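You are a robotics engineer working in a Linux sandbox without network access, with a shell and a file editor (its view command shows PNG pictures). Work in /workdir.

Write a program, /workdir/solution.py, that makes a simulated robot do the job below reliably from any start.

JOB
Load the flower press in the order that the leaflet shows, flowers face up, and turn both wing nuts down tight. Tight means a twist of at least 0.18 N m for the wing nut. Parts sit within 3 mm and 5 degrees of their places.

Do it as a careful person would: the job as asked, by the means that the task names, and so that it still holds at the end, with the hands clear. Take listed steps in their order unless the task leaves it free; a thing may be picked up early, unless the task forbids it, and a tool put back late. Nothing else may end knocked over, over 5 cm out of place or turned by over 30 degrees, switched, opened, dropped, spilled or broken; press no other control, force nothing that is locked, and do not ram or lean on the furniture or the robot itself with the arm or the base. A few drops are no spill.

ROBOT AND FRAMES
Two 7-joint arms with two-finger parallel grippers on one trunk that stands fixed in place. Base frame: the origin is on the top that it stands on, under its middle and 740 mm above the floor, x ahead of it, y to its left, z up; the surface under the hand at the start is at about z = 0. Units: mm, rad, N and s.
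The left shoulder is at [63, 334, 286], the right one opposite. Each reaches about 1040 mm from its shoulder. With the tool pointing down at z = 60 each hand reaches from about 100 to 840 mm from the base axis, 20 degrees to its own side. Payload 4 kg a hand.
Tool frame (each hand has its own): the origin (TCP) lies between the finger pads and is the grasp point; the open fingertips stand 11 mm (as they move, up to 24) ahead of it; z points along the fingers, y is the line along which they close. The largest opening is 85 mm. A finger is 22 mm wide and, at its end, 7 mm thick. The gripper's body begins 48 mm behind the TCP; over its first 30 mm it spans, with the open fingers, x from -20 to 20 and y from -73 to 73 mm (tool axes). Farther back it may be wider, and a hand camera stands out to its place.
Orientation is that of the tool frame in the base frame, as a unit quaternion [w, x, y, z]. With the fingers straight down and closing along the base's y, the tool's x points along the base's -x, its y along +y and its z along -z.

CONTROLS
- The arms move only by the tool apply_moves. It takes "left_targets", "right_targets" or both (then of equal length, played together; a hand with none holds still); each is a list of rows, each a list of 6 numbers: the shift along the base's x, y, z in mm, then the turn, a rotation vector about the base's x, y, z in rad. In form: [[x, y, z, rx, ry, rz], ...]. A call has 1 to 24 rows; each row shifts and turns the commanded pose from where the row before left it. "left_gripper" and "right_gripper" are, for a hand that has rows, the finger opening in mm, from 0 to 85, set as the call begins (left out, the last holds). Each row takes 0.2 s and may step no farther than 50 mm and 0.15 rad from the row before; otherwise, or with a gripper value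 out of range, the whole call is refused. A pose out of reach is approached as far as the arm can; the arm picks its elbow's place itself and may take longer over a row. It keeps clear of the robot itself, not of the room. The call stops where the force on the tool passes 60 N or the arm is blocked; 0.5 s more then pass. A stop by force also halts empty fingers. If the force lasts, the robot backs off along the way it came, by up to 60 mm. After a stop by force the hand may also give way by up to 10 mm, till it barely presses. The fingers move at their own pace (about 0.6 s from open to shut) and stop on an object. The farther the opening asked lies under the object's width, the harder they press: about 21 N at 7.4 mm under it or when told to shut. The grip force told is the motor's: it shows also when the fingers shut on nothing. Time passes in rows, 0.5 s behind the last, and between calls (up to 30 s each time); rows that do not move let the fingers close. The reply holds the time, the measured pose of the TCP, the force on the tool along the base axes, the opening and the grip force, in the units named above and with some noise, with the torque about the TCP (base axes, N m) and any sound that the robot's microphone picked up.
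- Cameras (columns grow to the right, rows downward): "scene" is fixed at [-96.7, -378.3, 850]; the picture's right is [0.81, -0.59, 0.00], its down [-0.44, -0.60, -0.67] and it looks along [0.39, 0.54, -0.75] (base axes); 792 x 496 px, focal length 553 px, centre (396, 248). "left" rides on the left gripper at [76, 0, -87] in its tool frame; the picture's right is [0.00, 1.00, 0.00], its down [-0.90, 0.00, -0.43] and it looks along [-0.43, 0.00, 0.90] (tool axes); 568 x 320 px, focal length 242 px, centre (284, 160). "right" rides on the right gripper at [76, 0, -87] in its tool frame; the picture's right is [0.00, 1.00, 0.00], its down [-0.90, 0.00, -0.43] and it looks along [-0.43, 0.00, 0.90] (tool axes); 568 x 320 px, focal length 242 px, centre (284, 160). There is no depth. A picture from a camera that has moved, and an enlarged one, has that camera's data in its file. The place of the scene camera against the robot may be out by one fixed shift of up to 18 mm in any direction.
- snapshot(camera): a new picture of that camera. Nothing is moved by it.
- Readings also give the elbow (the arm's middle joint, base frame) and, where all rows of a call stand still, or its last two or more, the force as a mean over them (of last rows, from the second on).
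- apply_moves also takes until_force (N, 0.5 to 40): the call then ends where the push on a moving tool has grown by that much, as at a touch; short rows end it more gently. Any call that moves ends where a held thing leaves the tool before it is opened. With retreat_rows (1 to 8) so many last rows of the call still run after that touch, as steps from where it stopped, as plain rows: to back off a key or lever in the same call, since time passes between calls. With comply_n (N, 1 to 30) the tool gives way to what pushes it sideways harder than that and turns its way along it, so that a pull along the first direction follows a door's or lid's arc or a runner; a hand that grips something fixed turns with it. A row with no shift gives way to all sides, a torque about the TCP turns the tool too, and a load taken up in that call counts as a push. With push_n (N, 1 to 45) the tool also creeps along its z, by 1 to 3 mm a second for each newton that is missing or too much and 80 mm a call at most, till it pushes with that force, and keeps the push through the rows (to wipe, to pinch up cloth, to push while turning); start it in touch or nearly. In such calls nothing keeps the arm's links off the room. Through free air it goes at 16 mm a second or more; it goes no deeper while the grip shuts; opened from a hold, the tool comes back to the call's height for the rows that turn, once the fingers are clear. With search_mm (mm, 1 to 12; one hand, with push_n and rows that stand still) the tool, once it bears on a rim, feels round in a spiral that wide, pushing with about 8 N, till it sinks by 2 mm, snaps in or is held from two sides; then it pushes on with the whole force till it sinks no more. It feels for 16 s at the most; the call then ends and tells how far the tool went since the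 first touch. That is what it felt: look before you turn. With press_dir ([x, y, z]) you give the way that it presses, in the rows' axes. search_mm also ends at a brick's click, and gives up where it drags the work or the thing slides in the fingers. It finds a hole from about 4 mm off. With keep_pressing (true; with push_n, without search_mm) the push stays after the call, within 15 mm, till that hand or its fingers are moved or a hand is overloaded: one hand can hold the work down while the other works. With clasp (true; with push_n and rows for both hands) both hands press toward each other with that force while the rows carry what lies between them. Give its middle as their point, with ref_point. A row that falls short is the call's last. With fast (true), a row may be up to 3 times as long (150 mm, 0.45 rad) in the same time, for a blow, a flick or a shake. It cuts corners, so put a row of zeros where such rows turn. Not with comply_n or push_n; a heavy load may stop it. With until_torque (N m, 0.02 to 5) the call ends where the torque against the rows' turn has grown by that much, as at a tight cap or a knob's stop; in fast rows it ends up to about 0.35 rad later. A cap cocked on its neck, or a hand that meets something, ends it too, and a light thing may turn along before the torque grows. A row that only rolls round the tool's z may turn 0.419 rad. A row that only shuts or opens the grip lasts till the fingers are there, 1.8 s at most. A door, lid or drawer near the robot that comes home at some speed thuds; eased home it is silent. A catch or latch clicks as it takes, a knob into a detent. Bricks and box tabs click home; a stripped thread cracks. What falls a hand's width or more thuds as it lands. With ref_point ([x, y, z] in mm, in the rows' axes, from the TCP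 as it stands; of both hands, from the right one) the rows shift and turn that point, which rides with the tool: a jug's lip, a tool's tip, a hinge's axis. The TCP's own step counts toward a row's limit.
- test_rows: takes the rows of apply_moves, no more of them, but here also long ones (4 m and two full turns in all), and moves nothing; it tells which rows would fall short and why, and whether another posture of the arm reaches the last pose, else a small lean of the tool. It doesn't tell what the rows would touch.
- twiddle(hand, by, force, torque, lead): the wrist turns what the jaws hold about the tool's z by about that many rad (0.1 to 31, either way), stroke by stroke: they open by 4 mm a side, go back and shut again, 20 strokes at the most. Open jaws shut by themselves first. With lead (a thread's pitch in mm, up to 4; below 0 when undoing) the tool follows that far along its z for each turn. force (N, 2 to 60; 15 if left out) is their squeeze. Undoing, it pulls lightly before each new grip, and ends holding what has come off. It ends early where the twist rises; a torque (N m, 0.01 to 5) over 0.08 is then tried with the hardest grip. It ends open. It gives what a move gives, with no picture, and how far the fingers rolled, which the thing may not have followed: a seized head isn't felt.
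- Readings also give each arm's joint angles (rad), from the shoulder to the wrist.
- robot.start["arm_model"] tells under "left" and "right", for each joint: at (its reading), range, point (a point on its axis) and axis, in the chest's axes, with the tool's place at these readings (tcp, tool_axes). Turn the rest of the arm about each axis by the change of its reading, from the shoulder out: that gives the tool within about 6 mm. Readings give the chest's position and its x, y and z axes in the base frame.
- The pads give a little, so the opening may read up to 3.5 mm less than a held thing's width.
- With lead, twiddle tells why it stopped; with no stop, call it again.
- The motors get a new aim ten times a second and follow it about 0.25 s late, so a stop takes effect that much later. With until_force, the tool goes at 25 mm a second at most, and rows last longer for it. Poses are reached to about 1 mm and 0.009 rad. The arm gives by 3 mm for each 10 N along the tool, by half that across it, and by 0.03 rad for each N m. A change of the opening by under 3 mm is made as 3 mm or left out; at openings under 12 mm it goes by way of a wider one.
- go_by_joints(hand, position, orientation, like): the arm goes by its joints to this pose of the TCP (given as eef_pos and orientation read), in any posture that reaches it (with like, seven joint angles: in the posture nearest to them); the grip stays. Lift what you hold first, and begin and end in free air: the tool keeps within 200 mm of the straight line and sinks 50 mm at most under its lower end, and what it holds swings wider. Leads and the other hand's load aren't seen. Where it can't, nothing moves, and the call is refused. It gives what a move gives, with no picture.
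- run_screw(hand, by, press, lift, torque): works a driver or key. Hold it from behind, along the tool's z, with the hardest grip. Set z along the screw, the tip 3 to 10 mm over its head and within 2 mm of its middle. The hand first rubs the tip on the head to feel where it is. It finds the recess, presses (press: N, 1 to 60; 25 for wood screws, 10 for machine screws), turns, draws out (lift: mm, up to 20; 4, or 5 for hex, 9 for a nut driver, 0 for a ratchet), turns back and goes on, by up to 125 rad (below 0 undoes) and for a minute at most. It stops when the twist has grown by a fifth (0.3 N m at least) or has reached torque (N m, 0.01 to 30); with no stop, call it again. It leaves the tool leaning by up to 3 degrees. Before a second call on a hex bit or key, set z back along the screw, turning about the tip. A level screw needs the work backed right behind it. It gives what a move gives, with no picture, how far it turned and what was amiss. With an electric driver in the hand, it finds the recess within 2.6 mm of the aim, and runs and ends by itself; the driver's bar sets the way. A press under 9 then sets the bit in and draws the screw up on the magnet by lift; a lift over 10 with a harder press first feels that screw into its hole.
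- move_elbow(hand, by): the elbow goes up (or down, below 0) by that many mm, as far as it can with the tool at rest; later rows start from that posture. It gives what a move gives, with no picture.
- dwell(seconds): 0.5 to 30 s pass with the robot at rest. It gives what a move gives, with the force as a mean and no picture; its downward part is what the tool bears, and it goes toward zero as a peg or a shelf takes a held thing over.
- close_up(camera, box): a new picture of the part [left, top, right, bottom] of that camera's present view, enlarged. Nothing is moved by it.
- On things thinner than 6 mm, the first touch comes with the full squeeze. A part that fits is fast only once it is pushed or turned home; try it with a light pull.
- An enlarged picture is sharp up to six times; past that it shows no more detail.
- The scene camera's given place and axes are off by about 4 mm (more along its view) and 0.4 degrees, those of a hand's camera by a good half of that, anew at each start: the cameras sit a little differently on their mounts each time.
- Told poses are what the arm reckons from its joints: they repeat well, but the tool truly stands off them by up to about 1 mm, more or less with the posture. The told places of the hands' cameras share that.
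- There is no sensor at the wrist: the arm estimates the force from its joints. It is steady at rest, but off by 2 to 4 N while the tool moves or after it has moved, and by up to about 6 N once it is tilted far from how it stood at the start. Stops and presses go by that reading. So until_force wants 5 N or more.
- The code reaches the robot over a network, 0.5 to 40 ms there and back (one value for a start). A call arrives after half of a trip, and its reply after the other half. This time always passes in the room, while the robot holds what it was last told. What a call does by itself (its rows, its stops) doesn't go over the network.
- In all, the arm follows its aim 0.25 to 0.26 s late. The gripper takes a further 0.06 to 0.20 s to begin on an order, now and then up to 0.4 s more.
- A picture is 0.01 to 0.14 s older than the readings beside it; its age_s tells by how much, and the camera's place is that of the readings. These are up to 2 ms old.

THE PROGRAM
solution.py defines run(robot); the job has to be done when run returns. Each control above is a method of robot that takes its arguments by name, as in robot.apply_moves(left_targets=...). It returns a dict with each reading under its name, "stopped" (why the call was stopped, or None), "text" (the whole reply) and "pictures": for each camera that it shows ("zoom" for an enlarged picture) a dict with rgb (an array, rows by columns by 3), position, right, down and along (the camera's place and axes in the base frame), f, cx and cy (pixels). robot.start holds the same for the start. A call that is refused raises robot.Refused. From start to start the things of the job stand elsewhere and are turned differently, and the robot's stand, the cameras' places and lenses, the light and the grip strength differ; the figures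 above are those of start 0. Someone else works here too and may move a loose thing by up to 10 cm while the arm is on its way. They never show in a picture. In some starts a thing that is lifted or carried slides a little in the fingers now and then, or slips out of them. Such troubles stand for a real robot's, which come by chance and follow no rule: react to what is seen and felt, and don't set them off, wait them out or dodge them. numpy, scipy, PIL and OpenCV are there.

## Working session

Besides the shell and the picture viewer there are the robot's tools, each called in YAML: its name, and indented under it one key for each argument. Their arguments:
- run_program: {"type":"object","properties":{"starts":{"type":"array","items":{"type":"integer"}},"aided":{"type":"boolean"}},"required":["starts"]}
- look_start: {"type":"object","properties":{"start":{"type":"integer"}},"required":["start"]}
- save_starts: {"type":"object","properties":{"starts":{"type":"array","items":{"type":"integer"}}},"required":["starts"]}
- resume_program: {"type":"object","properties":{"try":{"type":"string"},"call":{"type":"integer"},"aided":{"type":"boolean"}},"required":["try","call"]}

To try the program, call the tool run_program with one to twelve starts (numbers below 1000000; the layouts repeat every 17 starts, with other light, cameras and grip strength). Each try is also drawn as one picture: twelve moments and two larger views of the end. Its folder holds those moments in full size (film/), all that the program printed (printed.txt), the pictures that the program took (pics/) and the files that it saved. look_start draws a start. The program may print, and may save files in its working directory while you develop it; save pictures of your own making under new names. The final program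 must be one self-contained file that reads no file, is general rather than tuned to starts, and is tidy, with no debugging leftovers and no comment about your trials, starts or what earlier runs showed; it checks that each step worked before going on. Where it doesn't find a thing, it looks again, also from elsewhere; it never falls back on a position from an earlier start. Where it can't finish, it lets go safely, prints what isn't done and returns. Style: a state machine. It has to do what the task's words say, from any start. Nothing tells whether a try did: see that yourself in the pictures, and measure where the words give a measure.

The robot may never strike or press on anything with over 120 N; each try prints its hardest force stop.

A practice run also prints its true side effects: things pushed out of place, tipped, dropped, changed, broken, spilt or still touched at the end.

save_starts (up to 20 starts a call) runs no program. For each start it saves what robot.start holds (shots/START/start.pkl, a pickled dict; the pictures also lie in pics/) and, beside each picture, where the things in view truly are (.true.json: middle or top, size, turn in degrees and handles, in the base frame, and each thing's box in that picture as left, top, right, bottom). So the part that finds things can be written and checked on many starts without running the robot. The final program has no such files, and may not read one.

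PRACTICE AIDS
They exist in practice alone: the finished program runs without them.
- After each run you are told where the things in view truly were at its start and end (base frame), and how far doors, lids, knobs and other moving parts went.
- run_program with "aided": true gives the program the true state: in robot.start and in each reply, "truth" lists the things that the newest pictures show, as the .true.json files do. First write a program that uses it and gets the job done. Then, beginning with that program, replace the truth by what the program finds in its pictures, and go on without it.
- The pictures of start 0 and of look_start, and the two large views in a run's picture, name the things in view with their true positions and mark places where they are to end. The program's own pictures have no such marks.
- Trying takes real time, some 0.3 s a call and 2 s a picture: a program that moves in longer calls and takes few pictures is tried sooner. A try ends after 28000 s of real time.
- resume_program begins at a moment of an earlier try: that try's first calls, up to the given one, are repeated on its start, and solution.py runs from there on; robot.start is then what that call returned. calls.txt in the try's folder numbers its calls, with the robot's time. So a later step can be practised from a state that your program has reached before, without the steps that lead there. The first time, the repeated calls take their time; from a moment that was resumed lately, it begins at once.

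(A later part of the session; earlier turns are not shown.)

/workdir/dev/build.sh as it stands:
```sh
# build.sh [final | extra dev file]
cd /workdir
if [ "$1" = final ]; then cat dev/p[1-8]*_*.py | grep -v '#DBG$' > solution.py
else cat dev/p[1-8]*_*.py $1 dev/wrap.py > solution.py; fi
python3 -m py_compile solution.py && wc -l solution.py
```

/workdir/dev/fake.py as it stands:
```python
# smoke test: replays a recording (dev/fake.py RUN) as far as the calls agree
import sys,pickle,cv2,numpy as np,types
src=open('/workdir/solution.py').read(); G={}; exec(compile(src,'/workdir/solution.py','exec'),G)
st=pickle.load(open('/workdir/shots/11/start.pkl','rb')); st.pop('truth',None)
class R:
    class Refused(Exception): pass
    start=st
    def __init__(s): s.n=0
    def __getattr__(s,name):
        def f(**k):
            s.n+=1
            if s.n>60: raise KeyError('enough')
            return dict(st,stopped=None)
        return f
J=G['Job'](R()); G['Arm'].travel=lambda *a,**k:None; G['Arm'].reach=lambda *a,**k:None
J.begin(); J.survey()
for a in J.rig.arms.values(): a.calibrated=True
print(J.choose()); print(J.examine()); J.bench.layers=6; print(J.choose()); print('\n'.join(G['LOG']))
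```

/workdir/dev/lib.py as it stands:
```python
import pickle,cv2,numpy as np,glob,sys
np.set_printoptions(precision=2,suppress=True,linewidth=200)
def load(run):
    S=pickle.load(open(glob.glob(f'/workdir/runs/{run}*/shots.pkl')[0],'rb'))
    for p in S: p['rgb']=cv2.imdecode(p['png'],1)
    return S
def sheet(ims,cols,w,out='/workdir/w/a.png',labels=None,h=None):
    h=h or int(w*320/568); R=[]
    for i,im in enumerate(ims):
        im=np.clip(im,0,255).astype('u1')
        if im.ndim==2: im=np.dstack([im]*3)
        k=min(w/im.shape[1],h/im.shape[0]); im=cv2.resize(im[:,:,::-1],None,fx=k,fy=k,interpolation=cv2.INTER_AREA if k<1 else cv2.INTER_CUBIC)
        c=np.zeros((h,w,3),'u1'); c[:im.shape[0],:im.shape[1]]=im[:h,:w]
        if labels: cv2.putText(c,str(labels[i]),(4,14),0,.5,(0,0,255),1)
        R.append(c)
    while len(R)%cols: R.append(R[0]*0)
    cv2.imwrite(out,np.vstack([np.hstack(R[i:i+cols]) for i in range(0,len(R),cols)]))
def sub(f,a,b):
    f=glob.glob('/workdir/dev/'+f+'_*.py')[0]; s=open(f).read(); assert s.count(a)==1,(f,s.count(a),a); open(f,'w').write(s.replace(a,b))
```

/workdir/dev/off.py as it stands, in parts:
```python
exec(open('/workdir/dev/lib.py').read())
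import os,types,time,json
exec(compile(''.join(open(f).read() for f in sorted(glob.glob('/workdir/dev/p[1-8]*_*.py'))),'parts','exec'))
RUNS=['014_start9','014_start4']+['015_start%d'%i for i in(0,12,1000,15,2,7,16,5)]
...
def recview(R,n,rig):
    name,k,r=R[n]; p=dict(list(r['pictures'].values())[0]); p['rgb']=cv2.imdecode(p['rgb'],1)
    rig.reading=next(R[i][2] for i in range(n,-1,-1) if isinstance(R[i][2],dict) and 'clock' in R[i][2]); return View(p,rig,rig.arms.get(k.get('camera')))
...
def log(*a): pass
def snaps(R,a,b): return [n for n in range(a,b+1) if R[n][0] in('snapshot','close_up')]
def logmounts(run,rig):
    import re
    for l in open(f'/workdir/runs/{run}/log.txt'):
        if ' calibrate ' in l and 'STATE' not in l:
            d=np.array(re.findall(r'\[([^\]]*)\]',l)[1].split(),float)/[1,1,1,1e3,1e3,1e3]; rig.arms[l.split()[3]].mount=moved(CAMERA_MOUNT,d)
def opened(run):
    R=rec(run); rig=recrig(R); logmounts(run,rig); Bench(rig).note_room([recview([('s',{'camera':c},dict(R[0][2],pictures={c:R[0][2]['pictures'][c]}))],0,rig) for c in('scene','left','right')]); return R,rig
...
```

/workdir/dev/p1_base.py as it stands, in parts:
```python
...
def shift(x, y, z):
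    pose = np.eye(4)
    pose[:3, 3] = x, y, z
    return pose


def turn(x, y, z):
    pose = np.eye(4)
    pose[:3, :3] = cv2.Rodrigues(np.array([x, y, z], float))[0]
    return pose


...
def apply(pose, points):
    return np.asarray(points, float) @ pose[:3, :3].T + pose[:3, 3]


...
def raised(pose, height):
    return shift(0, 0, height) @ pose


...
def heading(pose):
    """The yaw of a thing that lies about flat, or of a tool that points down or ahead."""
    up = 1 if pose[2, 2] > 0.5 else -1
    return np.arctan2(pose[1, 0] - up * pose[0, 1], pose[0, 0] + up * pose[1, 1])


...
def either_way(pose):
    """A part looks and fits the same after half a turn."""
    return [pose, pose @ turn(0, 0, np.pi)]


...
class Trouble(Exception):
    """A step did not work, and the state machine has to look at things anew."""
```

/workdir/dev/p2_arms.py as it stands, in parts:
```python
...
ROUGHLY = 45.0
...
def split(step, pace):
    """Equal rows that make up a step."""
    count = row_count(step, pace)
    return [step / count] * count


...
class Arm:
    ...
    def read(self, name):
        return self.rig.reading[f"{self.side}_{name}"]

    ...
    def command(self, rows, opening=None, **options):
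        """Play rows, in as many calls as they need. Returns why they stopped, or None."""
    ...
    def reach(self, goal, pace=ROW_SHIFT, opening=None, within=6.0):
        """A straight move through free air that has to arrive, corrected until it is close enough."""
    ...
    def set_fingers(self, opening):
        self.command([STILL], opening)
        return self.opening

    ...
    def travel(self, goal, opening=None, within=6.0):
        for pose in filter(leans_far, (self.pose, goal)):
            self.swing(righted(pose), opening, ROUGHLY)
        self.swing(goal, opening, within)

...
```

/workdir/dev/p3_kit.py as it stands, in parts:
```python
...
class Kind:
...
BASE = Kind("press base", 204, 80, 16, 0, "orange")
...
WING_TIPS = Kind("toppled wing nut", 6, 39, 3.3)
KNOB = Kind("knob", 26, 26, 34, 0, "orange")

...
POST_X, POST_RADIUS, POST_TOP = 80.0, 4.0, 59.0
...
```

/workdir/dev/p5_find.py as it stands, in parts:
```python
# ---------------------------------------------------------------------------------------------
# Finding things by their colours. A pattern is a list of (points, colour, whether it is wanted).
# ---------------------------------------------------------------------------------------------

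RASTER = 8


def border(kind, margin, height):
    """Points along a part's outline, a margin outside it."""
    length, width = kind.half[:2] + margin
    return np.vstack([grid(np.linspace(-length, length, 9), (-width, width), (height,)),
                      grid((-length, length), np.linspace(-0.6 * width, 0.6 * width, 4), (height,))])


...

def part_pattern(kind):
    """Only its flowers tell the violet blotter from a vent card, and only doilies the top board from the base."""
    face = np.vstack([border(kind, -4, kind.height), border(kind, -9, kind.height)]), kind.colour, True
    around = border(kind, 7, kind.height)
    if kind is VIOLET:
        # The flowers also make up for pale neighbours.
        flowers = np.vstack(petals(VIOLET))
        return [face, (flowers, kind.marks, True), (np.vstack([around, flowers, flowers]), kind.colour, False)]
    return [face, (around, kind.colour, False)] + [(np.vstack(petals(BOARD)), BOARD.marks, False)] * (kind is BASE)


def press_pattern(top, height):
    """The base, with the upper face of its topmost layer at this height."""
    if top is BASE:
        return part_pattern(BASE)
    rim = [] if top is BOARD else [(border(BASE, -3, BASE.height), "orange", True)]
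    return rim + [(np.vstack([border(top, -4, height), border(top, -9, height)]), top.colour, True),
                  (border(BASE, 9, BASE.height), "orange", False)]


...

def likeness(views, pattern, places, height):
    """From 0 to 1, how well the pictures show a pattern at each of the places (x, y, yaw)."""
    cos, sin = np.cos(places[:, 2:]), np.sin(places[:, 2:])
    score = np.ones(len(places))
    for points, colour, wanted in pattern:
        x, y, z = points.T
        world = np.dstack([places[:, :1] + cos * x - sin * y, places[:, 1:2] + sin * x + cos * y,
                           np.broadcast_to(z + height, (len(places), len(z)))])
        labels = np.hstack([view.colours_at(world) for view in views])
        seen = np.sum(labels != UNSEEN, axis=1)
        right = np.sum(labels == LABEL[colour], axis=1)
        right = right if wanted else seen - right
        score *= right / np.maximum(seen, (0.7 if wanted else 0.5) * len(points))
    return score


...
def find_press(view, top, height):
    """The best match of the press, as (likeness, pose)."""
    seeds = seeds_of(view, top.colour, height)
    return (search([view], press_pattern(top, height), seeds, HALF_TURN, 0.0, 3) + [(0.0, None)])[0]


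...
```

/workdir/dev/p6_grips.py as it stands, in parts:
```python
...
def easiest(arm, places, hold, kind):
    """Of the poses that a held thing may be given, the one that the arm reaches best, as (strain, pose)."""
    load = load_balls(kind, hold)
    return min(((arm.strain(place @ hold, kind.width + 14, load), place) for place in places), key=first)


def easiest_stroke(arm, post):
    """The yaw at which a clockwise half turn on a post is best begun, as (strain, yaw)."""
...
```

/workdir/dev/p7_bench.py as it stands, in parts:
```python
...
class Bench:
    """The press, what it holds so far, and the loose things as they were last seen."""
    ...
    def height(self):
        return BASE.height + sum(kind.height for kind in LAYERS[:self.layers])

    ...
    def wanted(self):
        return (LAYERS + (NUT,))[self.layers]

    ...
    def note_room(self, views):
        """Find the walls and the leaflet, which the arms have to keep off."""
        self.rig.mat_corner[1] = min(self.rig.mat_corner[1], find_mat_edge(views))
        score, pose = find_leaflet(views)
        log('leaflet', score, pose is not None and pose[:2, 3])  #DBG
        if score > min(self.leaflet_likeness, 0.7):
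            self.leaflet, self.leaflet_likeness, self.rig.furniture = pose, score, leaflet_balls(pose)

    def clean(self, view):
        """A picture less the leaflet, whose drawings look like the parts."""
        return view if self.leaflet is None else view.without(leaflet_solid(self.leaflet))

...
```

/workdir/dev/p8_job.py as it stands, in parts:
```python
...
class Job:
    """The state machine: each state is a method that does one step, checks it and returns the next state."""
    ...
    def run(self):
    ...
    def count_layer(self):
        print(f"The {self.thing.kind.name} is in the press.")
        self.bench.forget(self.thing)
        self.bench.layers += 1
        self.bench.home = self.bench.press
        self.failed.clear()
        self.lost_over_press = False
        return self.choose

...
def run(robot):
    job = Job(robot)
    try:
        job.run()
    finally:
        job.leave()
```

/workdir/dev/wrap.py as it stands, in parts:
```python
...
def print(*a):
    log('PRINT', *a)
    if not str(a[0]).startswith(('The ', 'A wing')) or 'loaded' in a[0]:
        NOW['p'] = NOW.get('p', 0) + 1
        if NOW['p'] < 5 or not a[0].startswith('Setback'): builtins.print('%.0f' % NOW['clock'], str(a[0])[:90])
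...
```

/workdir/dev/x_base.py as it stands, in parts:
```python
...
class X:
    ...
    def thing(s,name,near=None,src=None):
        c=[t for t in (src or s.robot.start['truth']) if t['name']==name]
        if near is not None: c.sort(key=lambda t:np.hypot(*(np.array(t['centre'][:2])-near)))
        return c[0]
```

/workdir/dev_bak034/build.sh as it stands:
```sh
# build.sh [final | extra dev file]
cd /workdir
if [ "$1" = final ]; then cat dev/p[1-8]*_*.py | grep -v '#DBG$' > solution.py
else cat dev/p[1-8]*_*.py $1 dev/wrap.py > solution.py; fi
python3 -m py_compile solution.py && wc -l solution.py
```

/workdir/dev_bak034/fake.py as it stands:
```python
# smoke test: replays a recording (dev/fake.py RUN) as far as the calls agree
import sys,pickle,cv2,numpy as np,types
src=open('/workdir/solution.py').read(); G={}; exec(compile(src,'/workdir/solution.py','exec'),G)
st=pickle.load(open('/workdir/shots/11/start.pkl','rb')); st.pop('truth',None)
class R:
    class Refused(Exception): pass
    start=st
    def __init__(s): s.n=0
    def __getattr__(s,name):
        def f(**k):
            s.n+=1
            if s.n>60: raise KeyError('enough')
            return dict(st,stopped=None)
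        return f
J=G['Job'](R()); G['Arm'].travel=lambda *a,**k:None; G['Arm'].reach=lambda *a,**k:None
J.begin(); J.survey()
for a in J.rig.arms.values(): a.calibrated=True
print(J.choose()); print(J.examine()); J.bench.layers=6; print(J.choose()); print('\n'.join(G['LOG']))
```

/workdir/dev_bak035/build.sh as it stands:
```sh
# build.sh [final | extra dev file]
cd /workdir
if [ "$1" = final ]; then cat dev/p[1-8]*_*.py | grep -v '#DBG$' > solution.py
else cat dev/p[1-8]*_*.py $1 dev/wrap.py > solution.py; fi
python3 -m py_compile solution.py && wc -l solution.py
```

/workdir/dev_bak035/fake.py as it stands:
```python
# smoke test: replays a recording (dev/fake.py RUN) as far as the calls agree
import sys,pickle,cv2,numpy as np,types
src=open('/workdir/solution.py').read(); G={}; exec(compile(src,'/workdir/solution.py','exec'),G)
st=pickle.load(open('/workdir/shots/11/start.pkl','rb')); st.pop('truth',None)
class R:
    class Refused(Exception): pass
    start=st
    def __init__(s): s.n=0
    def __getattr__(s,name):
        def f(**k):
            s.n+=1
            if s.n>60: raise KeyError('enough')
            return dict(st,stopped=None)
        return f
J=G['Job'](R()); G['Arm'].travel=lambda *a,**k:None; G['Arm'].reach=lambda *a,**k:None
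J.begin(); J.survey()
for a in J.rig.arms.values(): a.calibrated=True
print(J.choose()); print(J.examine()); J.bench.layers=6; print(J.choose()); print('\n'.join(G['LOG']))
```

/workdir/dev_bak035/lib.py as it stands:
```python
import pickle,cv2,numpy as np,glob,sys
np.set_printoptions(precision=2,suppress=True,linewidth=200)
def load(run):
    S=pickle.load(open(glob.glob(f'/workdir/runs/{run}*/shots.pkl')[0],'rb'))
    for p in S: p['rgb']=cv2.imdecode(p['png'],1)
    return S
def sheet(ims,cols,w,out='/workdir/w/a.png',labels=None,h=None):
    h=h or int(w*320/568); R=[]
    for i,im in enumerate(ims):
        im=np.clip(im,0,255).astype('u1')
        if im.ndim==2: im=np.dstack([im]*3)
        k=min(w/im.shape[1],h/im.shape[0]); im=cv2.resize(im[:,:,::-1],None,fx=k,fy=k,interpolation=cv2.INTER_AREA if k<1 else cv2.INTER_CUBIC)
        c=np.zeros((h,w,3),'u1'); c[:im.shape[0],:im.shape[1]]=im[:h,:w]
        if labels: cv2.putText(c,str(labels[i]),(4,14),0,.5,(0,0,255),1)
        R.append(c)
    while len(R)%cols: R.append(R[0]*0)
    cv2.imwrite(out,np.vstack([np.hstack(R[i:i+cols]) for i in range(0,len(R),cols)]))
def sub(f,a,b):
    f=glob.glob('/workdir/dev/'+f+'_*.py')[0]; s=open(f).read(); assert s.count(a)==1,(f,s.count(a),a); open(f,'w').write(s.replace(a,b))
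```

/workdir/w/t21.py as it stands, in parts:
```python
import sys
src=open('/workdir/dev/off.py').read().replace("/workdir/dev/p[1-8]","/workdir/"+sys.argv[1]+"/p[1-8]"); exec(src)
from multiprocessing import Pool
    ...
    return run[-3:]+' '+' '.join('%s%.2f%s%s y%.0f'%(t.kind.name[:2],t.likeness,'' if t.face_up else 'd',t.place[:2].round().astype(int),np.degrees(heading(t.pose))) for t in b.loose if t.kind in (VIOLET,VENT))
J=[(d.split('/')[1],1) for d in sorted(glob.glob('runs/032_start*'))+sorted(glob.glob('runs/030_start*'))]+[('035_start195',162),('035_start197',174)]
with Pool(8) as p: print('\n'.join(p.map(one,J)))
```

View /workdir/w/a.png

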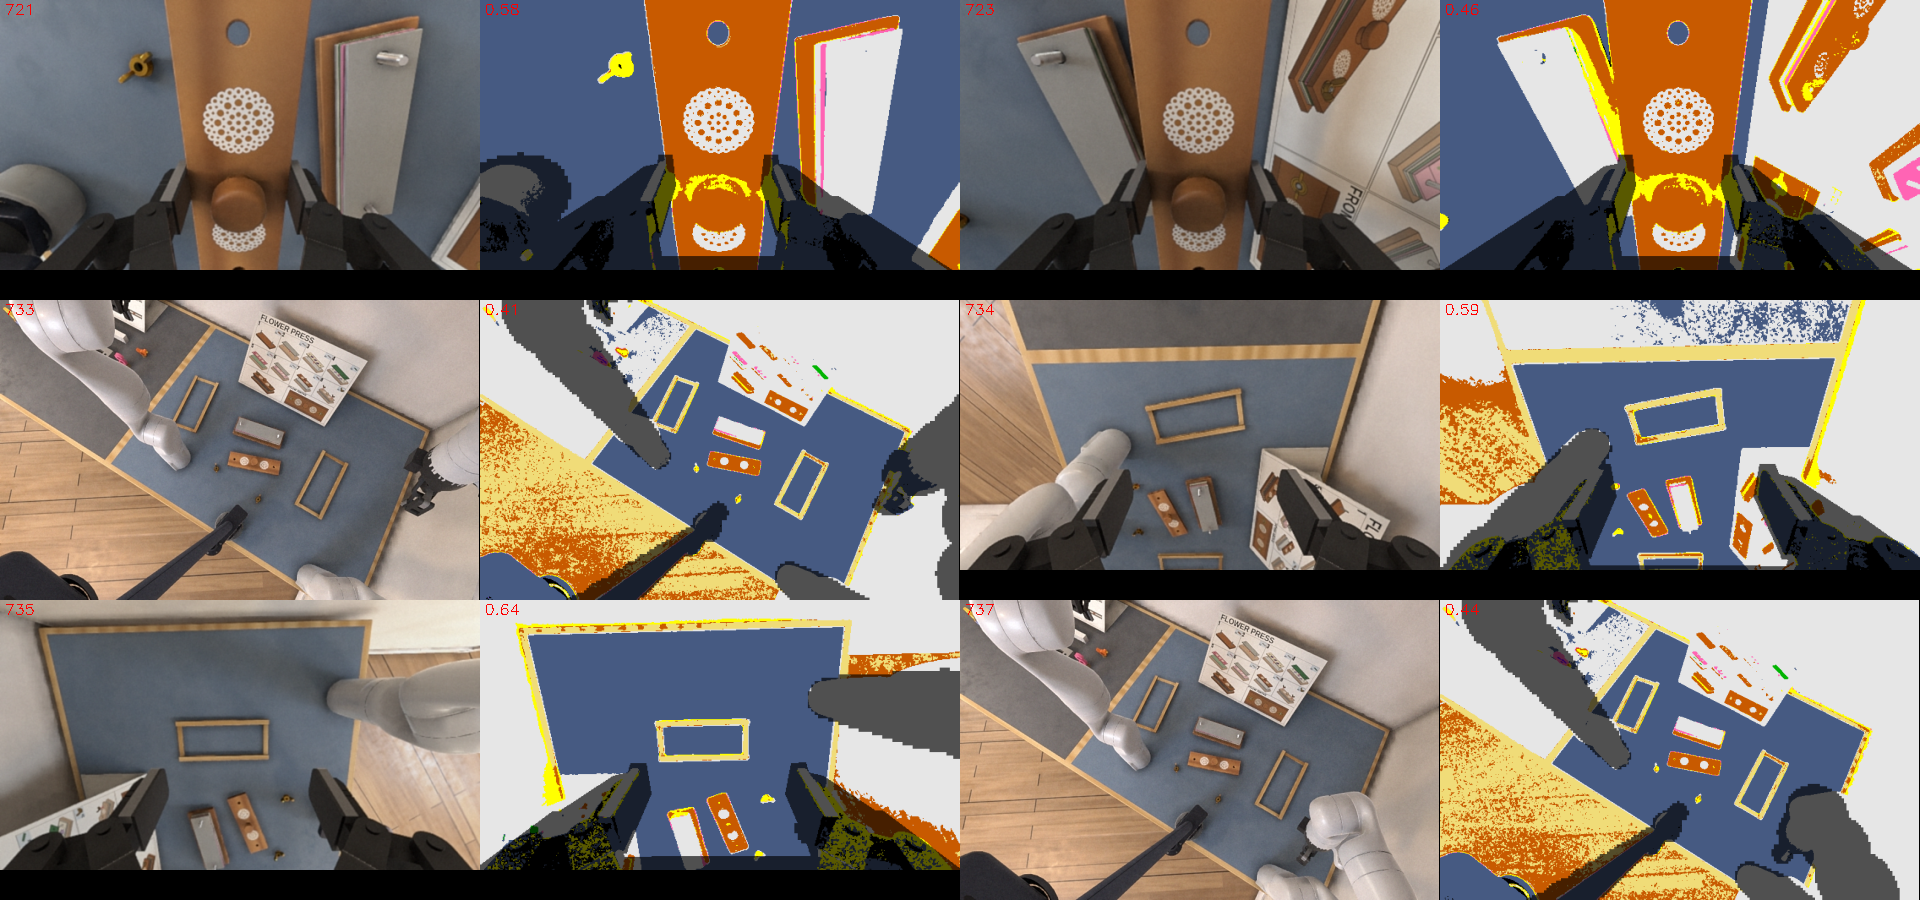

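```bash
cd /workdir; rm -rf dev_bak036; cp -r dev dev_bak036; cat > w/e3.py <<'E'
exec(open('/workdir/dev/lib.py').read())
sub('p3','Kind("knob", 26, 26, 34, 0, "orange")','Kind("knob", 28, 28, 34, 0, "orange")')
sub('p5','''# Finding things by their colours. A pattern is a list of (points, colour, whether it is wanted).''',
'''# Finding things by their colours. A pattern lists (points, colour, the share that is to show it).''')
sub('p5','''RASTER = 8
''','''RASTER = 8
ALL, HALF, NONE = 1.0, 0.5, 0.0
''')
f='/workdir/dev/p5_find.py'; s=open(f).read()
a,b=s.index('def part_pattern'),s.index('def likeness')
s=s[:a]+s[a:b].replace('True','ALL').replace('False','NONE')+s[b:]
open(f,'w').write(s)
sub('p5','''    """The base, with the upper face of its topmost layer at this height."""''','''    """The base, with the upper face of its topmost layer at this height. The stack hides its far rim."""''')
sub('p5','[(border(BASE, -3, BASE.height), "orange", ALL)]','[(border(BASE, -3, BASE.height), "orange", HALF)]')
sub('p5','''    for points, colour, wanted in pattern:''','''    for points, colour, share in pattern:''')
sub('p5','''        right = right if wanted else seen - right
        score *= right / np.maximum(seen, (0.7 if wanted else 0.5) * len(points))
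''','''        right = right / share if share else seen - right
        score *= np.minimum(right / np.maximum(seen, (0.7 if share else 0.5) * len(points)), 1)
''')
E
python3 w/e3.py; sed -n 1,75p dev/p5_find.py | grep -n "ALL\|NONE\|HALF"; grep -n "\bALL\b\|\bHALF\b\|\bNONE\b" dev/p[1-46-8]*.py dev/p5[bc]*.py
cat > w/t22.py <<'E'
import sys,re
src=open('/workdir/dev/off.py').read().replace("/workdir/dev/p[1-8]","/workdir/"+sys.argv[1]+"/p[1-8]"); exec(src)
from multiprocessing import Pool
def one(run):
    R,rig=opened(run); b=Bench(rig)
    b.note_room([recview([('s',{'camera':c},dict(R[0][2],pictures={c:R[0][2]['pictures'][c]}))],0,rig) for c in('scene','left','right')])
    out=[]; layers=0; press=None
    for l in open(f'/workdir/runs/{run}/log.txt'):
        w=l.split()
        if len(w)<3 or not w[0].isdigit(): continue
        if 'is in the press' in l and 'PRINT' in l: layers+=1
        if w[2]=='press' and float(w[3])>.6: press=np.array(re.findall(r'\[([^\]]*)\]',l)[0].split(),float)
        if w[2]=='survey' and 0<layers<6 and press is not None:
            b.layers=layers
            for n in snaps(R,int(w[0])-4,int(w[0]))[-3:]:
                v=recview(R,n,rig); s,p=find_press(b.clean(v),b.top,b.height)
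                out.append((run[-3:],n,layers,R[n][1].get('camera'),s,np.linalg.norm(p[:2,3]-press[:2]) if p is not None else 999))
    return out
J=[d.split('/')[1] for d in sorted(glob.glob('runs/036_start*'))+sorted(glob.glob('runs/032_start*'))]
with Pool(8) as p: O=sum(p.map(one,J),[])
pickle.dump(O,open('w/t22_%s.pkl'%sys.argv[1],'wb'))
for L in range(1,6):
    o=[x for x in O if x[2]==L]; g=np.array([x[4] for x in o if x[5]<25]); bad=[x for x in o if x[5]>=25 and x[4]>.55]
    print(L,len(o),'right place: >.6',(g>.6).sum(),'>.75',(g>.75).sum(),'median off %.1f'%np.median([x[5] for x in o if x[5]<25 and x[4]>.6]),'wrong:',[(x[0],x[1],x[3],round(x[4],2),int(x[5])) for x in bad])
E
python3 w/t22.py dev_bak036; python3 w/t22.py dev
```

```text
8:ALL, HALF, NONE = 1.0, 0.5, 0.0
25:    face = np.vstack([border(kind, -4, kind.height), border(kind, -9, kind.height)]), kind.colour, ALL
30:        return [face, (flowers, kind.marks, ALL), (np.vstack([around, flowers, flowers]), kind.colour, NONE)]
31:    return [face, (around, kind.colour, NONE)] + [(np.vstack(petals(BOARD)), BOARD.marks, NONE)] * (kind is BASE)
38:    rim = [] if top is BOARD else [(border(BASE, -3, BASE.height), "orange", HALF)]
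39:    return rim + [(np.vstack([border(top, -4, height), border(top, -9, height)]), top.colour, ALL),
40:                  (border(BASE, 9, BASE.height), "orange", NONE)]
49:    return [(drawings, "orange", ALL), (paper, "pale", ALL), (grid(edge, (-20,), (0,)), "pale", NONE)]
1 99 right place: >.6 77 >.75 55 median off 4.6 wrong: [('204', 260, 'scene', np.float64(1.0), 47), ('204', 261, 'left', np.float64(0.79), 33), ('204', 262, 'right', np.float64(0.99), 38)]
2 72 right place: >.6 22 >.75 15 median off 6.6 wrong: [('186', 415, 'scene', np.float64(0.92), 38), ('186', 416, 'left', np.float64(0.74), 33), ('186', 417, 'right', np.float64(1.0), 40), ('186', 443, 'scene', np.float64(0.92), 37), ('186', 444, 'left', np.float64(0.75), 34), ('186', 445, 'right', np.float64(1.0), 37), ('200', 298, 'scene', np.float64(0.87), 29), ('200', 299, 'left', np.float64(0.81), 38), ('200', 300, 'right', np.float64(0.77), 41), ('203', 384, 'scene', np.float64(0.98), 26), ('203', 385, 'left', np.float64(0.81), 32), ('203', 386, 'right', np.float64(1.0), 34)]
3 84 right place: >.6 26 >.75 16 median off 3.6 wrong: []
4 93 right place: >.6 34 >.75 22 median off 6.8 wrong: [('204', 686, 'scene', np.float64(0.57), 27)]
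5 291 right place: >.6 118 >.75 23 median off 4.4 wrong: [('200', 784, 'scene', np.float64(0.55), 30), ('200', 801, 'scene', np.float64(0.55), 27)]
1 99 right place: >.6 90 >.75 90 median off 3.6 wrong: [('193', 207, 'left', np.float64(0.94), 25), ('195', 202, 'left', np.float64(0.91), 29), ('195', 225, 'left', np.float64(0.93), 32), ('204', 260, 'scene', np.float64(1.0), 47), ('204', 261, 'left', np.float64(1.0), 35), ('204', 262, 'right', np.float64(1.0), 36)]
2 72 right place: >.6 50 >.75 34 median off 4.8 wrong: [('186', 415, 'scene', np.float64(1.0), 39), ('186', 416, 'left', np.float64(1.0), 35), ('186', 417, 'right', np.float64(1.0), 41), ('186', 443, 'scene', np.float64(1.0), 39), ('186', 444, 'left', np.float64(1.0), 36), ('186', 445, 'right', np.float64(1.0), 37), ('200', 298, 'scene', np.float64(1.0), 30), ('200', 299, 'left', np.float64(1.0), 38), ('200', 300, 'right', np.float64(1.0), 41), ('203', 360, 'right', np.float64(0.84), 75), ('203', 384, 'scene', np.float64(1.0), 26), ('203', 385, 'left', np.float64(1.0), 33), ('203', 386, 'right', np.float64(1.0), 35)]
3 84 right place: >.6 47 >.75 37 median off 3.2 wrong: []
4 93 right place: >.6 80 >.75 74 median off 6.5 wrong: [('204', 686, 'scene', np.float64(1.0), 25), ('204', 687, 'left', np.float64(0.71), 41), ('204', 688, 'right', np.float64(0.82), 31)]
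5 291 right place: >.6 216 >.75 176 median off 5.3 wrong: [('193', 888, 'left', np.float64(0.79), 26), ('193', 916, 'left', np.float64(0.81), 27), ('193', 945, 'left', np.float64(0.77), 25), ('202', 633, 'left', np.float64(0.6), 31), ('202', 823, 'left', np.float64(0.56), 31)]
```

```bash
cd /workdir; cat > dev/drop5.py <<'E'


# dev only: drop the top board over the press; make the press seem moved before every layer and nut
_bring_layer, _bring_nut, _choose = Job.bring_layer, Job.bring_nut, Job.choose
DONE = collections.Counter()
def seed_of(self): return int(abs(self.rig.robot.start['left_eef_pos'][0] * 10 + self.rig.robot.start['right_eef_pos'][1] * 1000))
def shake(self, key):
    if DONE[key]: return
    DONE[key] += 1
    rng = np.random.default_rng(seed_of(self) + 100 + len(DONE))
    for _ in range(50):
        a, d = rng.uniform(0, 6.28), rng.uniform(15, 100)
        p = shift(d * np.cos(a), d * np.sin(a), 0) @ self.bench.press @ turn(0, 0, rng.uniform(-.3, .3))
        if min(easiest_stroke(arm, apply(p, (0, 0, POST_TOP)))[0] for arm in self.rig.arms.values()) < 0.8 and 170 < p[0, 3] < 420:
            log('SHAKE', key, self.bench.press[:2, 3], p[:2, 3], np.degrees(heading(p) - heading(self.bench.press)))
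            self.bench.press = p
            return
def bring_layer(self):
    key = self.bench.layers
    if key == 5 and not DONE['drop']:
        DONE['drop'] += 1
        rng = np.random.default_rng(seed_of(self) + 1 + key)
        step = rng.uniform(-8, 8), rng.choice([-1, 1]) * rng.choice([1, 3, 5, 8, 12, 18]), rng.uniform(72, 98)
        s, above = easiest(self.arm, either_way(self.bench.press @ shift(*step) @ turn(0, 0, rng.uniform(-.06, .06))), self.hold, self.thing.kind)
        if s < 1.5:
            self.arm.travel(raised(above, 20) @ self.hold, within=ROUGHLY)
            self.arm.reach(above @ self.hold)
            log('DROP', self.thing.kind.name, np.array(step))
            self.arm.command([[0, 0, 0, 0, 0, 0]] * 2, self.arm.opening + 4)
            self.arm.command([[0, 0, 15, 0, 0, 0]] * 2)
            self.arm.set_fingers(80)
            self.arm.command([[0, 0, 15, 0, 0, 0]] * 2)
            raise Trouble('dropped on purpose')
    shake(self, key)
    return _bring_layer(self)
def bring_nut(self):
    shake(self, 6 + len(self.bench.nuts))
    return _bring_nut(self)
def choose(self):
    log('truth', [(t['name'][:5], t['centre'], t['yaw'], t['tilt']) for t in self.rig.reading.get('truth') or [] if t['name'] in (self.bench.wanted.name, 'press base')])
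    return None if sum(self.bench.nuts.values()) else _choose(self)
Job.bring_layer, Job.bring_nut, Job.choose = bring_layer, bring_nut, choose
E
sh dev/build.sh && python3 dev/fake.py 2>&1 | tail -2 | cut -c1-200; sh dev/build.sh dev/drop5.py
```

```text
2348 solution.py
   0    0 grip right vent card 0 0 0 68
   0    0 choose wing nut [167.69 121.83   0.  ] True 0.85 right wing nut 0 2.75 0 40
2390 solution.py
```

run_program:
  starts: [186,193,197,202,192,207,208,209,210,211,212,213]
  aided: true

```text
start 186: the program ran to its end; ended at 966 s after 842 calls; force stops 0; side effects: none; picture: runs/037_start186/film.png
truly, at the start (base frame, mm): press base middle [333.0, 142.0, 30.0], turned -84.0 degrees; vent card middle [425.0, -119.0, 14.0], turned -76.0 degrees; violet blotter middle [223.0, 433.0, 14.0], turned -86.0 degrees; felt pad middle [398.0, 445.0, 14.0], turned -86.0 degrees; daisy blotter middle [340.0, -141.0, 14.0], turned -76.0 degrees; vent card middle [311.0, 439.0, 14.0], turned -86.0 degrees; top board middle [558.0, -115.0, 28.0], turned -37.0 degrees; wing nut middle [192.0, -44.0, 11.0], turned -172.0 degrees; wing nut middle [147.0, 133.0, 11.0], turned 38.0 degrees; slatted rest middle [425.0, -119.0, 6.0], turned -76.0 degrees; flower press leaflet middle [615.0, 200.0, 133.0], turned -79.0 degrees; slatted rest middle [311.0, 439.0, 6.0], turned -86.0 degrees
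truly, at the end (base frame, mm): press base middle [331.0, 147.0, 30.0], turned -92.0 degrees; vent card middle [331.0, 147.0, 18.0], turned -91.0 degrees; violet blotter middle [331.0, 148.0, 22.0], turned -91.0 degrees; felt pad middle [331.0, 147.0, 26.0], turned -92.0 degrees; daisy blotter middle [331.0, 147.0, 30.0], turned -91.0 degrees; top board middle [331.0, 147.0, 53.0], turned 88.0 degrees; wing nut middle [329.0, 67.0, 58.0], turned 178.0 degrees; wing nut middle [147.0, 133.0, 11.0], turned 38.0 degrees
196 Setback: the left hand stopped in row 7 (left hand): the held thing left the tool
229 Setback: the right hand stopped in row 7 (right hand): the held thing left the tool
398 Setback: dropped on purpose
966 Not done: a wing nut is not tight.

start 193: the program ran to its end; ended at 1041 s after 918 calls; force stops 0; side effects: none; picture: runs/037_start193/film.png
truly, at the start (base frame, mm): press base middle [341.0, 76.0, 30.0], turned -79.0 degrees; vent card middle [255.0, -182.0, 14.0], turned -79.0 degrees; violet blotter middle [247.0, 374.0, 14.0], turned -80.0 degrees; felt pad middle [421.0, 405.0, 14.0], turned -80.0 degrees; daisy blotter middle [169.0, -199.0, 14.0], turned -79.0 degrees; vent card middle [334.0, 389.0, 14.0], turned -80.0 degrees; top board middle [350.0, -239.0, 27.0], turned 99.0 degrees; wing nut middle [177.0, 121.0, 11.0], turned -67.0 degrees; wing nut middle [202.0, -9.0, 11.0], turned 82.0 degrees; flower press leaflet middle [615.0, 129.0, 133.0], turned -79.0 degrees; slatted rest middle [334.0, 389.0, 6.0], turned -80.0 degrees; slatted rest middle [255.0, -182.0, 6.0], turned -79.0 degrees
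truly, at the end (base frame, mm): press base middle [340.0, 68.0, 30.0], turned -85.0 degrees; vent card middle [341.0, 68.0, 34.0], turned 95.0 degrees; violet blotter middle [341.0, 68.0, 22.0], turned -85.0 degrees; daisy blotter middle [340.0, 69.0, 30.0], turned -84.0 degrees; vent card middle [341.0, 67.0, 18.0], turned -84.0 degrees; top board middle [340.0, 69.0, 53.0], turned -85.0 degrees; wing nut middle [347.0, -11.0, 58.0], turned -84.0 degrees; wing nut middle [202.0, -9.0, 11.0], turned 82.0 degrees
144 Setback: the press is not where it was
300 Setback: the press is not where it was
386 Setback: dropped on purpose
512 Setback: the press is not where it was
1041 Not done: a wing nut is not tight.

start 197: the program ran to its end; ended at 1090 s after 940 calls; force stops 0; side effects: none; picture: runs/037_start197/film.png
truly, at the start (base frame, mm): press base middle [341.0, 146.0, 30.0], turned -79.0 degrees; vent card middle [358.0, -161.0, 14.0], turned -79.0 degrees; violet blotter middle [195.0, 419.0, 14.0], turned -69.0 degrees; felt pad middle [359.0, 482.0, 14.0], turned -69.0 degrees; daisy blotter middle [272.0, -177.0, 14.0], turned -79.0 degrees; vent card middle [277.0, 450.0, 14.0], turned -69.0 degrees; top board middle [432.0, -149.0, 29.0], turned -84.0 degrees; wing nut middle [146.0, -15.0, 11.0], turned 17.0 degrees; wing nut middle [127.0, 186.0, 11.0], turned 49.0 degrees; slatted rest middle [358.0, -161.0, 6.0], turned -79.0 degrees; slatted rest middle [277.0, 450.0, 6.0], turned -69.0 degrees; flower press leaflet middle [615.0, 199.0, 133.0], turned -79.0 degrees
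truly, at the end (base frame, mm): press base middle [338.0, 142.0, 30.0], turned -82.0 degrees; felt pad middle [337.0, 142.0, 26.0], turned 99.0 degrees; vent card middle [338.0, 142.0, 18.0], turned -82.0 degrees; top board middle [338.0, 141.0, 53.0], turned 98.0 degrees; wing nut middle [350.0, 63.0, 58.0], turned 92.0 degrees; wing nut middle [49.0, 179.0, 11.0], turned 39.0 degrees; slatted rest middle [277.0, 450.0, 6.0], turned -69.0 degrees
112 Setback: the press is not where it was
312 Setback: the press is not where it was
442 Setback: dropped on purpose
592 Setback: the wing nut is not where it seemed to be
1090 Not done: a wing nut is not tight.

start 202: the program ran to its end; ended at 1257 s after 1113 calls; force stops 0; side effects: none; picture: runs/037_start202/film.png
truly, at the start (base frame, mm): press base middle [124.0, 59.0, 30.0], turned -41.0 degrees; vent card middle [372.0, -157.0, 14.0], turned -101.0 degrees; violet blotter middle [214.0, 379.0, 14.0], turned -57.0 degrees; felt pad middle [362.0, 474.0, 14.0], turned -57.0 degrees; daisy blotter middle [286.0, -142.0, 14.0], turned -100.0 degrees; vent card middle [288.0, 426.0, 14.0], turned -57.0 degrees; top board middle [449.0, -168.0, 29.0], turned 67.0 degrees; wing nut middle [204.0, 125.0, 11.0], turned 107.0 degrees; wing nut middle [264.0, 60.0, 11.0], turned -39.0 degrees; flower press leaflet middle [615.0, 200.0, 133.0], turned -79.0 degrees; slatted rest middle [373.0, -158.0, 6.0], turned -100.0 degrees; slatted rest middle [288.0, 426.0, 6.0], turned -57.0 degrees
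truly, at the end (base frame, mm): press base middle [125.0, 53.0, 30.0], turned -43.0 degrees; vent card middle [124.0, 53.0, 34.0], turned 137.0 degrees; violet blotter middle [125.0, 54.0, 22.0], turned 137.0 degrees; felt pad middle [125.0, 53.0, 26.0], turned -43.0 degrees; daisy blotter middle [125.0, 53.0, 30.0], turned 137.0 degrees; vent card middle [125.0, 54.0, 18.0], turned -43.0 degrees; top board middle [125.0, 55.0, 53.0], turned -43.0 degrees; wing nut middle [234.0, 160.0, 11.0], turned 117.0 degrees; wing nut middle [183.0, -1.0, 58.0], turned -68.0 degrees
134 Setback: the press is not where it was
230 Setback: the violet blotter does not lie in its place
284 Setback: a finger meets something beside the violet blotter
618 Setback: the press is not where it was
1257 Not done: a wing nut is not tight.

start 192: the program ran to its end; ended at 985 s after 880 calls; force stops 0; side effects: none; picture: runs/037_start192/film.png
truly, at the start (base frame, mm): press base middle [323.0, 128.0, 30.0], turned -81.0 degrees; vent card middle [401.0, -136.0, 14.0], turned -84.0 degrees; violet blotter middle [198.0, 458.0, 14.0], turned -91.0 degrees; felt pad middle [374.0, 453.0, 14.0], turned -91.0 degrees; daisy blotter middle [313.0, -145.0, 14.0], turned -84.0 degrees; vent card middle [286.0, 455.0, 14.0], turned -91.0 degrees; top board middle [541.0, -203.0, 27.0], turned 110.0 degrees; wing nut middle [184.0, 194.0, 11.0], turned -169.0 degrees; wing nut middle [172.0, 102.0, 11.0], turned 116.0 degrees; flower press leaflet middle [615.0, 200.0, 133.0], turned -79.0 degrees; slatted rest middle [286.0, 455.0, 6.0], turned -91.0 degrees; slatted rest middle [401.0, -136.0, 6.0], turned -84.0 degrees
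truly, at the end (base frame, mm): press base middle [325.0, 124.0, 30.0], turned -82.0 degrees; vent card middle [326.0, 124.0, 18.0], turned 98.0 degrees; violet blotter middle [325.0, 124.0, 22.0], turned -83.0 degrees; felt pad middle [325.0, 125.0, 26.0], turned 97.0 degrees; daisy blotter middle [324.0, 124.0, 30.0], turned 98.0 degrees; vent card middle [324.0, 125.0, 34.0], turned -83.0 degrees; top board middle [325.0, 124.0, 53.0], turned 97.0 degrees; wing nut middle [184.0, 194.0, 11.0], turned -169.0 degrees; wing nut middle [335.0, 45.0, 58.0], turned 107.0 degrees; slatted rest middle [286.0, 456.0, 6.0], turned -91.0 degrees
358 Setback: the press is not where it was
473 Setback: dropped on purpose
985 Not done: a wing nut is not tight.

start 207: the program ran to its end; ended at 1083 s after 1002 calls; force stops 0; side effects: none; picture: runs/037_start207/film.png
truly, at the start (base frame, mm): press base middle [328.0, 64.0, 30.0], turned -85.0 degrees; vent card middle [445.0, -205.0, 14.0], turned -93.0 degrees; violet blotter middle [220.0, 375.0, 14.0], turned -85.0 degrees; felt pad middle [396.0, 390.0, 14.0], turned -85.0 degrees; daisy blotter middle [357.0, -199.0, 14.0], turned -93.0 degrees; vent card middle [308.0, 382.0, 14.0], turned -85.0 degrees; top board middle [536.0, -300.0, 26.0], turned 58.0 degrees; wing nut middle [143.0, 146.0, 11.0], turned 176.0 degrees; wing nut middle [125.0, -65.0, 11.0], turned -105.0 degrees; flower press leaflet middle [615.0, 129.0, 133.0], turned -79.0 degrees; slatted rest middle [445.0, -205.0, 6.0], turned -93.0 degrees; slatted rest middle [308.0, 382.0, 6.0], turned -85.0 degrees
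truly, at the end (base frame, mm): press base middle [329.0, 62.0, 30.0], turned -87.0 degrees; vent card middle [328.0, 62.0, 18.0], turned 93.0 degrees; violet blotter middle [329.0, 61.0, 22.0], turned -87.0 degrees; felt pad middle [328.0, 63.0, 26.0], turned -87.0 degrees; daisy blotter middle [328.0, 63.0, 30.0], turned 93.0 degrees; vent card middle [328.0, 63.0, 34.0], turned -87.0 degrees; top board middle [330.0, 63.0, 53.0], turned 93.0 degrees; wing nut middle [333.0, -18.0, 58.0], turned -75.0 degrees; wing nut middle [125.0, -65.0, 11.0], turned -105.0 degrees; teal letter middle [136.0, 657.0, 42.0], turned -83.0 degrees; wooden bird middle [295.0, 729.0, 22.0], turned -67.0 degrees
264 Setback: the left hand stopped in row 5 (left hand): the held thing left the tool
388 Setback: the press is not where it was
468 Setback: the press is not where it was
607 Setback: dropped on purpose
1083 Not done: a wing nut is not tight.

start 208: the program ran to its end; ended at 921 s after 838 calls; force stops 0; side effects: none; picture: runs/037_start208/film.png
truly, at the start (base frame, mm): press base middle [377.0, -31.0, 30.0], turned -79.0 degrees; vent card middle [423.0, -334.0, 14.0], turned -60.0 degrees; violet blotter middle [178.0, 197.0, 14.0], turned -60.0 degrees; felt pad middle [331.0, 284.0, 14.0], turned -60.0 degrees; daisy blotter middle [347.0, -378.0, 14.0], turned -60.0 degrees; vent card middle [254.0, 240.0, 14.0], turned -60.0 degrees; top board middle [475.0, -272.0, 29.0], turned 134.0 degrees; wing nut middle [230.0, -144.0, 11.0], turned 113.0 degrees; wing nut middle [295.0, -221.0, 11.0], turned 47.0 degrees; flower press leaflet middle [650.0, 23.0, 133.0], turned -79.0 degrees; slatted rest middle [423.0, -334.0,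 6.0], turned -60.0 degrees; slatted rest middle [254.0, 240.0, 6.0], turned -60.0 degrees
truly, at the end (base frame, mm): press base middle [361.0, -38.0, 30.0], turned -83.0 degrees; violet blotter middle [360.0, -37.0, 22.0], turned -84.0 degrees; felt pad middle [360.0, -38.0, 26.0], turned -84.0 degrees; vent card middle [360.0, -38.0, 18.0], turned -84.0 degrees; top board middle [362.0, -37.0, 53.0], turned 97.0 degrees; wing nut middle [370.0, -117.0, 58.0], turned 172.0 degrees; wing nut middle [295.0, -221.0, 11.0], turned 47.0 degrees; pink letter middle [235.0, 645.0, 42.0], turned -73.0 degrees; teal letter middle [172.0, 551.0, 42.0], turned -83.0 degrees; wooden bird middle [331.0, 623.0, 22.0], turned -67.0 degrees; purple letter middle [145.0, 638.0, 42.0], turned -76.0 degrees
280 Setback: dropped on purpose
400 Setback: the right hand stopped in row 1 (right hand): the held thing left the tool
444 Setback: the right hand stopped in row 4 (right hand): the held thing left the tool
921 Not done: a wing nut is not tight.

start 209: the program ran to its end; ended at 1001 s after 916 calls; force stops 0; side effects: none; picture: runs/037_start209/film.png
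truly, at the start (base frame, mm): press base middle [324.0, 128.0, 30.0], turned -81.0 degrees; vent card middle [401.0, -136.0, 14.0], turned -84.0 degrees; violet blotter middle [198.0, 457.0, 14.0], turned -91.0 degrees; felt pad middle [374.0, 453.0, 14.0], turned -91.0 degrees; daisy blotter middle [313.0, -145.0, 14.0], turned -84.0 degrees; vent card middle [286.0, 455.0, 14.0], turned -91.0 degrees; top board middle [541.0, -204.0, 27.0], turned 110.0 degrees; wing nut middle [184.0, 194.0, 11.0], turned -169.0 degrees; wing nut middle [172.0, 102.0, 11.0], turned 116.0 degrees; flower press leaflet middle [615.0, 199.0, 133.0], turned -79.0 degrees; slatted rest middle [401.0, -136.0, 6.0], turned -84.0 degrees; slatted rest middle [286.0, 455.0, 6.0], turned -91.0 degrees
truly, at the end (base frame, mm): press base middle [321.0, 121.0, 30.0], turned -85.0 degrees; vent card middle [320.0, 121.0, 18.0], turned 95.0 degrees; violet blotter middle [320.0, 122.0, 22.0], turned -85.0 degrees; felt pad middle [320.0, 122.0, 26.0], turned 95.0 degrees; top board middle [320.0, 122.0, 53.0], turned 96.0 degrees; wing nut middle [184.0, 194.0, 11.0], turned -169.0 degrees; wing nut middle [328.0, 42.0, 58.0], turned 106.0 degrees; slatted rest middle [286.0, 455.0, 6.0], turned -91.0 degrees
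411 Setback: dropped on purpose
1001 Not done: a wing nut is not tight.

start 210: the program ran to its end; ended at 1305 s after 1163 calls; force stops 0; side effects: none; picture: runs/037_start210/film.png
truly, at the start (base frame, mm): press base middle [341.0, 76.0, 30.0], turned -79.0 degrees; vent card middle [255.0, -182.0, 14.0], turned -79.0 degrees; violet blotter middle [247.0, 374.0, 14.0], turned -80.0 degrees; felt pad middle [421.0, 405.0, 14.0], turned -80.0 degrees; daisy blotter middle [169.0, -199.0, 14.0], turned -79.0 degrees; vent card middle [334.0, 389.0, 14.0], turned -80.0 degrees; top board middle [350.0, -239.0, 27.0], turned 99.0 degrees; wing nut middle [177.0, 121.0, 11.0], turned -67.0 degrees; wing nut middle [202.0, -9.0, 11.0], turned 82.0 degrees; flower press leaflet middle [615.0, 129.0, 133.0], turned -79.0 degrees; slatted rest middle [334.0, 389.0, 6.0], turned -80.0 degrees; slatted rest middle [255.0, -182.0, 6.0], turned -79.0 degrees
truly, at the end (base frame, mm): press base middle [328.0, 67.0, 30.0], turned -86.0 degrees; felt pad middle [327.0, 67.0, 26.0], turned 94.0 degrees; vent card middle [327.0, 67.0, 34.0], turned 94.0 degrees; top board middle [329.0, 67.0, 53.0], turned 94.0 degrees; wing nut middle [334.0, -13.0, 58.0], turned -68.0 degrees; wing nut middle [198.0, -14.0, 11.0], turned 88.0 degrees; teal letter middle [136.0, 657.0, 42.0], turned -83.0 degrees; wooden bird middle [295.0, 729.0, 22.0], turned -67.0 degrees
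109 Setback: the press is not where it was
293 Setback: the left hand stopped in row 6 (left hand): the held thing left the tool
320 Setback: the right hand stopped in row 5 (right hand): the held thing left the tool
356 Setback: the left hand stopped in row 1 (left hand): the held thing left the tool
1305 Not done: a wing nut is not tight.

start 211: the program ran to its end; ended at 963 s after 880 calls; force stops 0; side effects: none; picture: runs/037_start211/film.png
truly, at the start (base frame, mm): press base middle [341.0, 76.0, 30.0], turned -79.0 degrees; vent card middle [355.0, -239.0, 14.0], turned -76.0 degrees; violet blotter middle [259.0, 350.0, 14.0], turned -66.0 degrees; felt pad middle [420.0, 422.0, 14.0], turned -66.0 degrees; daisy blotter middle [269.0, -260.0, 14.0], turned -76.0 degrees; vent card middle [339.0, 386.0, 14.0], turned -66.0 degrees; top board middle [479.0, -209.0, 29.0], turned -33.0 degrees; wing nut middle [182.0, 152.0, 11.0], turned 27.0 degrees; wing nut middle [211.0, -46.0, 11.0], turned 123.0 degrees; flower press leaflet middle [615.0, 129.0, 133.0], turned -79.0 degrees; slatted rest middle [339.0, 386.0, 6.0], turned -66.0 degrees; slatted rest middle [355.0, -239.0, 6.0], turned -76.0 degrees
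truly, at the end (base frame, mm): press base middle [341.0, 73.0, 30.0], turned -81.0 degrees; vent card middle [341.0, 72.0, 18.0], turned 99.0 degrees; violet blotter middle [341.0, 73.0, 22.0], turned -81.0 degrees; felt pad middle [341.0, 73.0, 26.0], turned 99.0 degrees; daisy blotter middle [341.0, 73.0, 30.0], turned -81.0 degrees; vent card middle [340.0, 73.0, 34.0], turned -81.0 degrees; top board middle [342.0, 74.0, 53.0], turned 99.0 degrees; wing nut middle [354.0, -6.0, 58.0], turned 105.0 degrees; wing nut middle [190.0, -53.0, 11.0], turned 130.0 degrees; teal letter middle [136.0, 657.0, 42.0], turned -83.0 degrees; slatted rest middle [355.0, -239.0, 6.0], turned -76.0 degrees
259 Setback: the press is not where it was
396 Setback: dropped on purpose
450 Setback: the press is not where it was
963 Not done: a wing nut is not tight.

start 212: the program ran to its end; ended at 1059 s after 921 calls; force stops 0; side effects: none; picture: runs/037_start212/film.png
truly, at the start (base frame, mm): press base middle [377.0, -30.0, 30.0], turned -79.0 degrees; vent card middle [415.0, -331.0, 14.0], turned -69.0 degrees; violet blotter middle [183.0, 211.0, 14.0], turned -58.0 degrees; felt pad middle [331.0, 305.0, 14.0], turned -58.0 degrees; daisy blotter middle [333.0, -363.0, 14.0], turned -69.0 degrees; vent card middle [257.0, 258.0, 14.0], turned -58.0 degrees; top board middle [521.0, -323.0, 29.0], turned 105.0 degrees; wing nut middle [266.0, -133.0, 11.0], turned 12.0 degrees; wing nut middle [202.0, 38.0, 11.0], turned 134.0 degrees; flower press leaflet middle [650.0, 23.0, 133.0], turned -79.0 degrees; slatted rest middle [415.0, -331.0, 6.0], turned -69.0 degrees; slatted rest middle [257.0, 258.0, 6.0], turned -58.0 degrees
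truly, at the end (base frame, mm): press base middle [357.0, -46.0, 30.0], turned -88.0 degrees; felt pad middle [356.0, -45.0, 26.0], turned 92.0 degrees; top board middle [357.0, -45.0, 53.0], turned -88.0 degrees; wing nut middle [266.0, -133.0, 11.0], turned 12.0 degrees; wing nut middle [360.0, -125.0, 58.0], turned -84.0 degrees; pink letter middle [235.0, 645.0, 42.0], turned -73.0 degrees; teal letter middle [172.0, 551.0, 42.0], turned -83.0 degrees; wooden bird middle [331.0, 623.0, 22.0], turned -67.0 degrees; purple letter middle [145.0, 638.0, 42.0], turned -76.0 degrees
147 Setback: the press is not where it was
284 Setback: the press is not where it was
402 Setback: dropped on purpose
1059 Not done: a wing nut is not tight.

start 213: the program ran to its end; ended at 891 s after 794 calls; force stops 0; side effects: none; picture: runs/037_start213/film.png
truly, at the start (base frame, mm): press base middle [341.0, 76.0, 30.0], turned -79.0 degrees; vent card middle [405.0, -208.0, 14.0], turned -74.0 degrees; violet blotter middle [240.0, 350.0, 14.0], turned -67.0 degrees; felt pad middle [402.0, 418.0, 14.0], turned -67.0 degrees; daisy blotter middle [321.0, -231.0, 14.0], turned -74.0 degrees; vent card middle [321.0, 384.0, 14.0], turned -67.0 degrees; top board middle [492.0, -260.0, 27.0], turned -82.0 degrees; wing nut middle [216.0, -63.0, 11.0], turned -88.0 degrees; wing nut middle [161.0, -36.0, 11.0], turned 153.0 degrees; flower press leaflet middle [615.0, 129.0, 133.0], turned -79.0 degrees; slatted rest middle [405.0, -208.0, 6.0], turned -74.0 degrees; slatted rest middle [321.0, 384.0, 6.0], turned -67.0 degrees
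truly, at the end (base frame, mm): press base middle [345.0, 81.0, 30.0], turned -88.0 degrees; vent card middle [345.0, 81.0, 18.0], turned -87.0 degrees; violet blotter middle [346.0, 80.0, 22.0], turned -88.0 degrees; felt pad middle [345.0, 82.0, 26.0], turned 92.0 degrees; daisy blotter middle [345.0, 82.0, 30.0], turned 92.0 degrees; top board middle [346.0, 81.0, 53.0], turned 92.0 degrees; wing nut middle [348.0, 1.0, 58.0], turned 173.0 degrees; wing nut middle [161.0, -36.0, 11.0], turned 153.0 degrees; wooden bird middle [295.0, 729.0, 22.0], turned -67.0 degrees
322 Setback: dropped on purpose
383 Setback: the press is not where it was
891 Not done: a wing nut is not tight.
```

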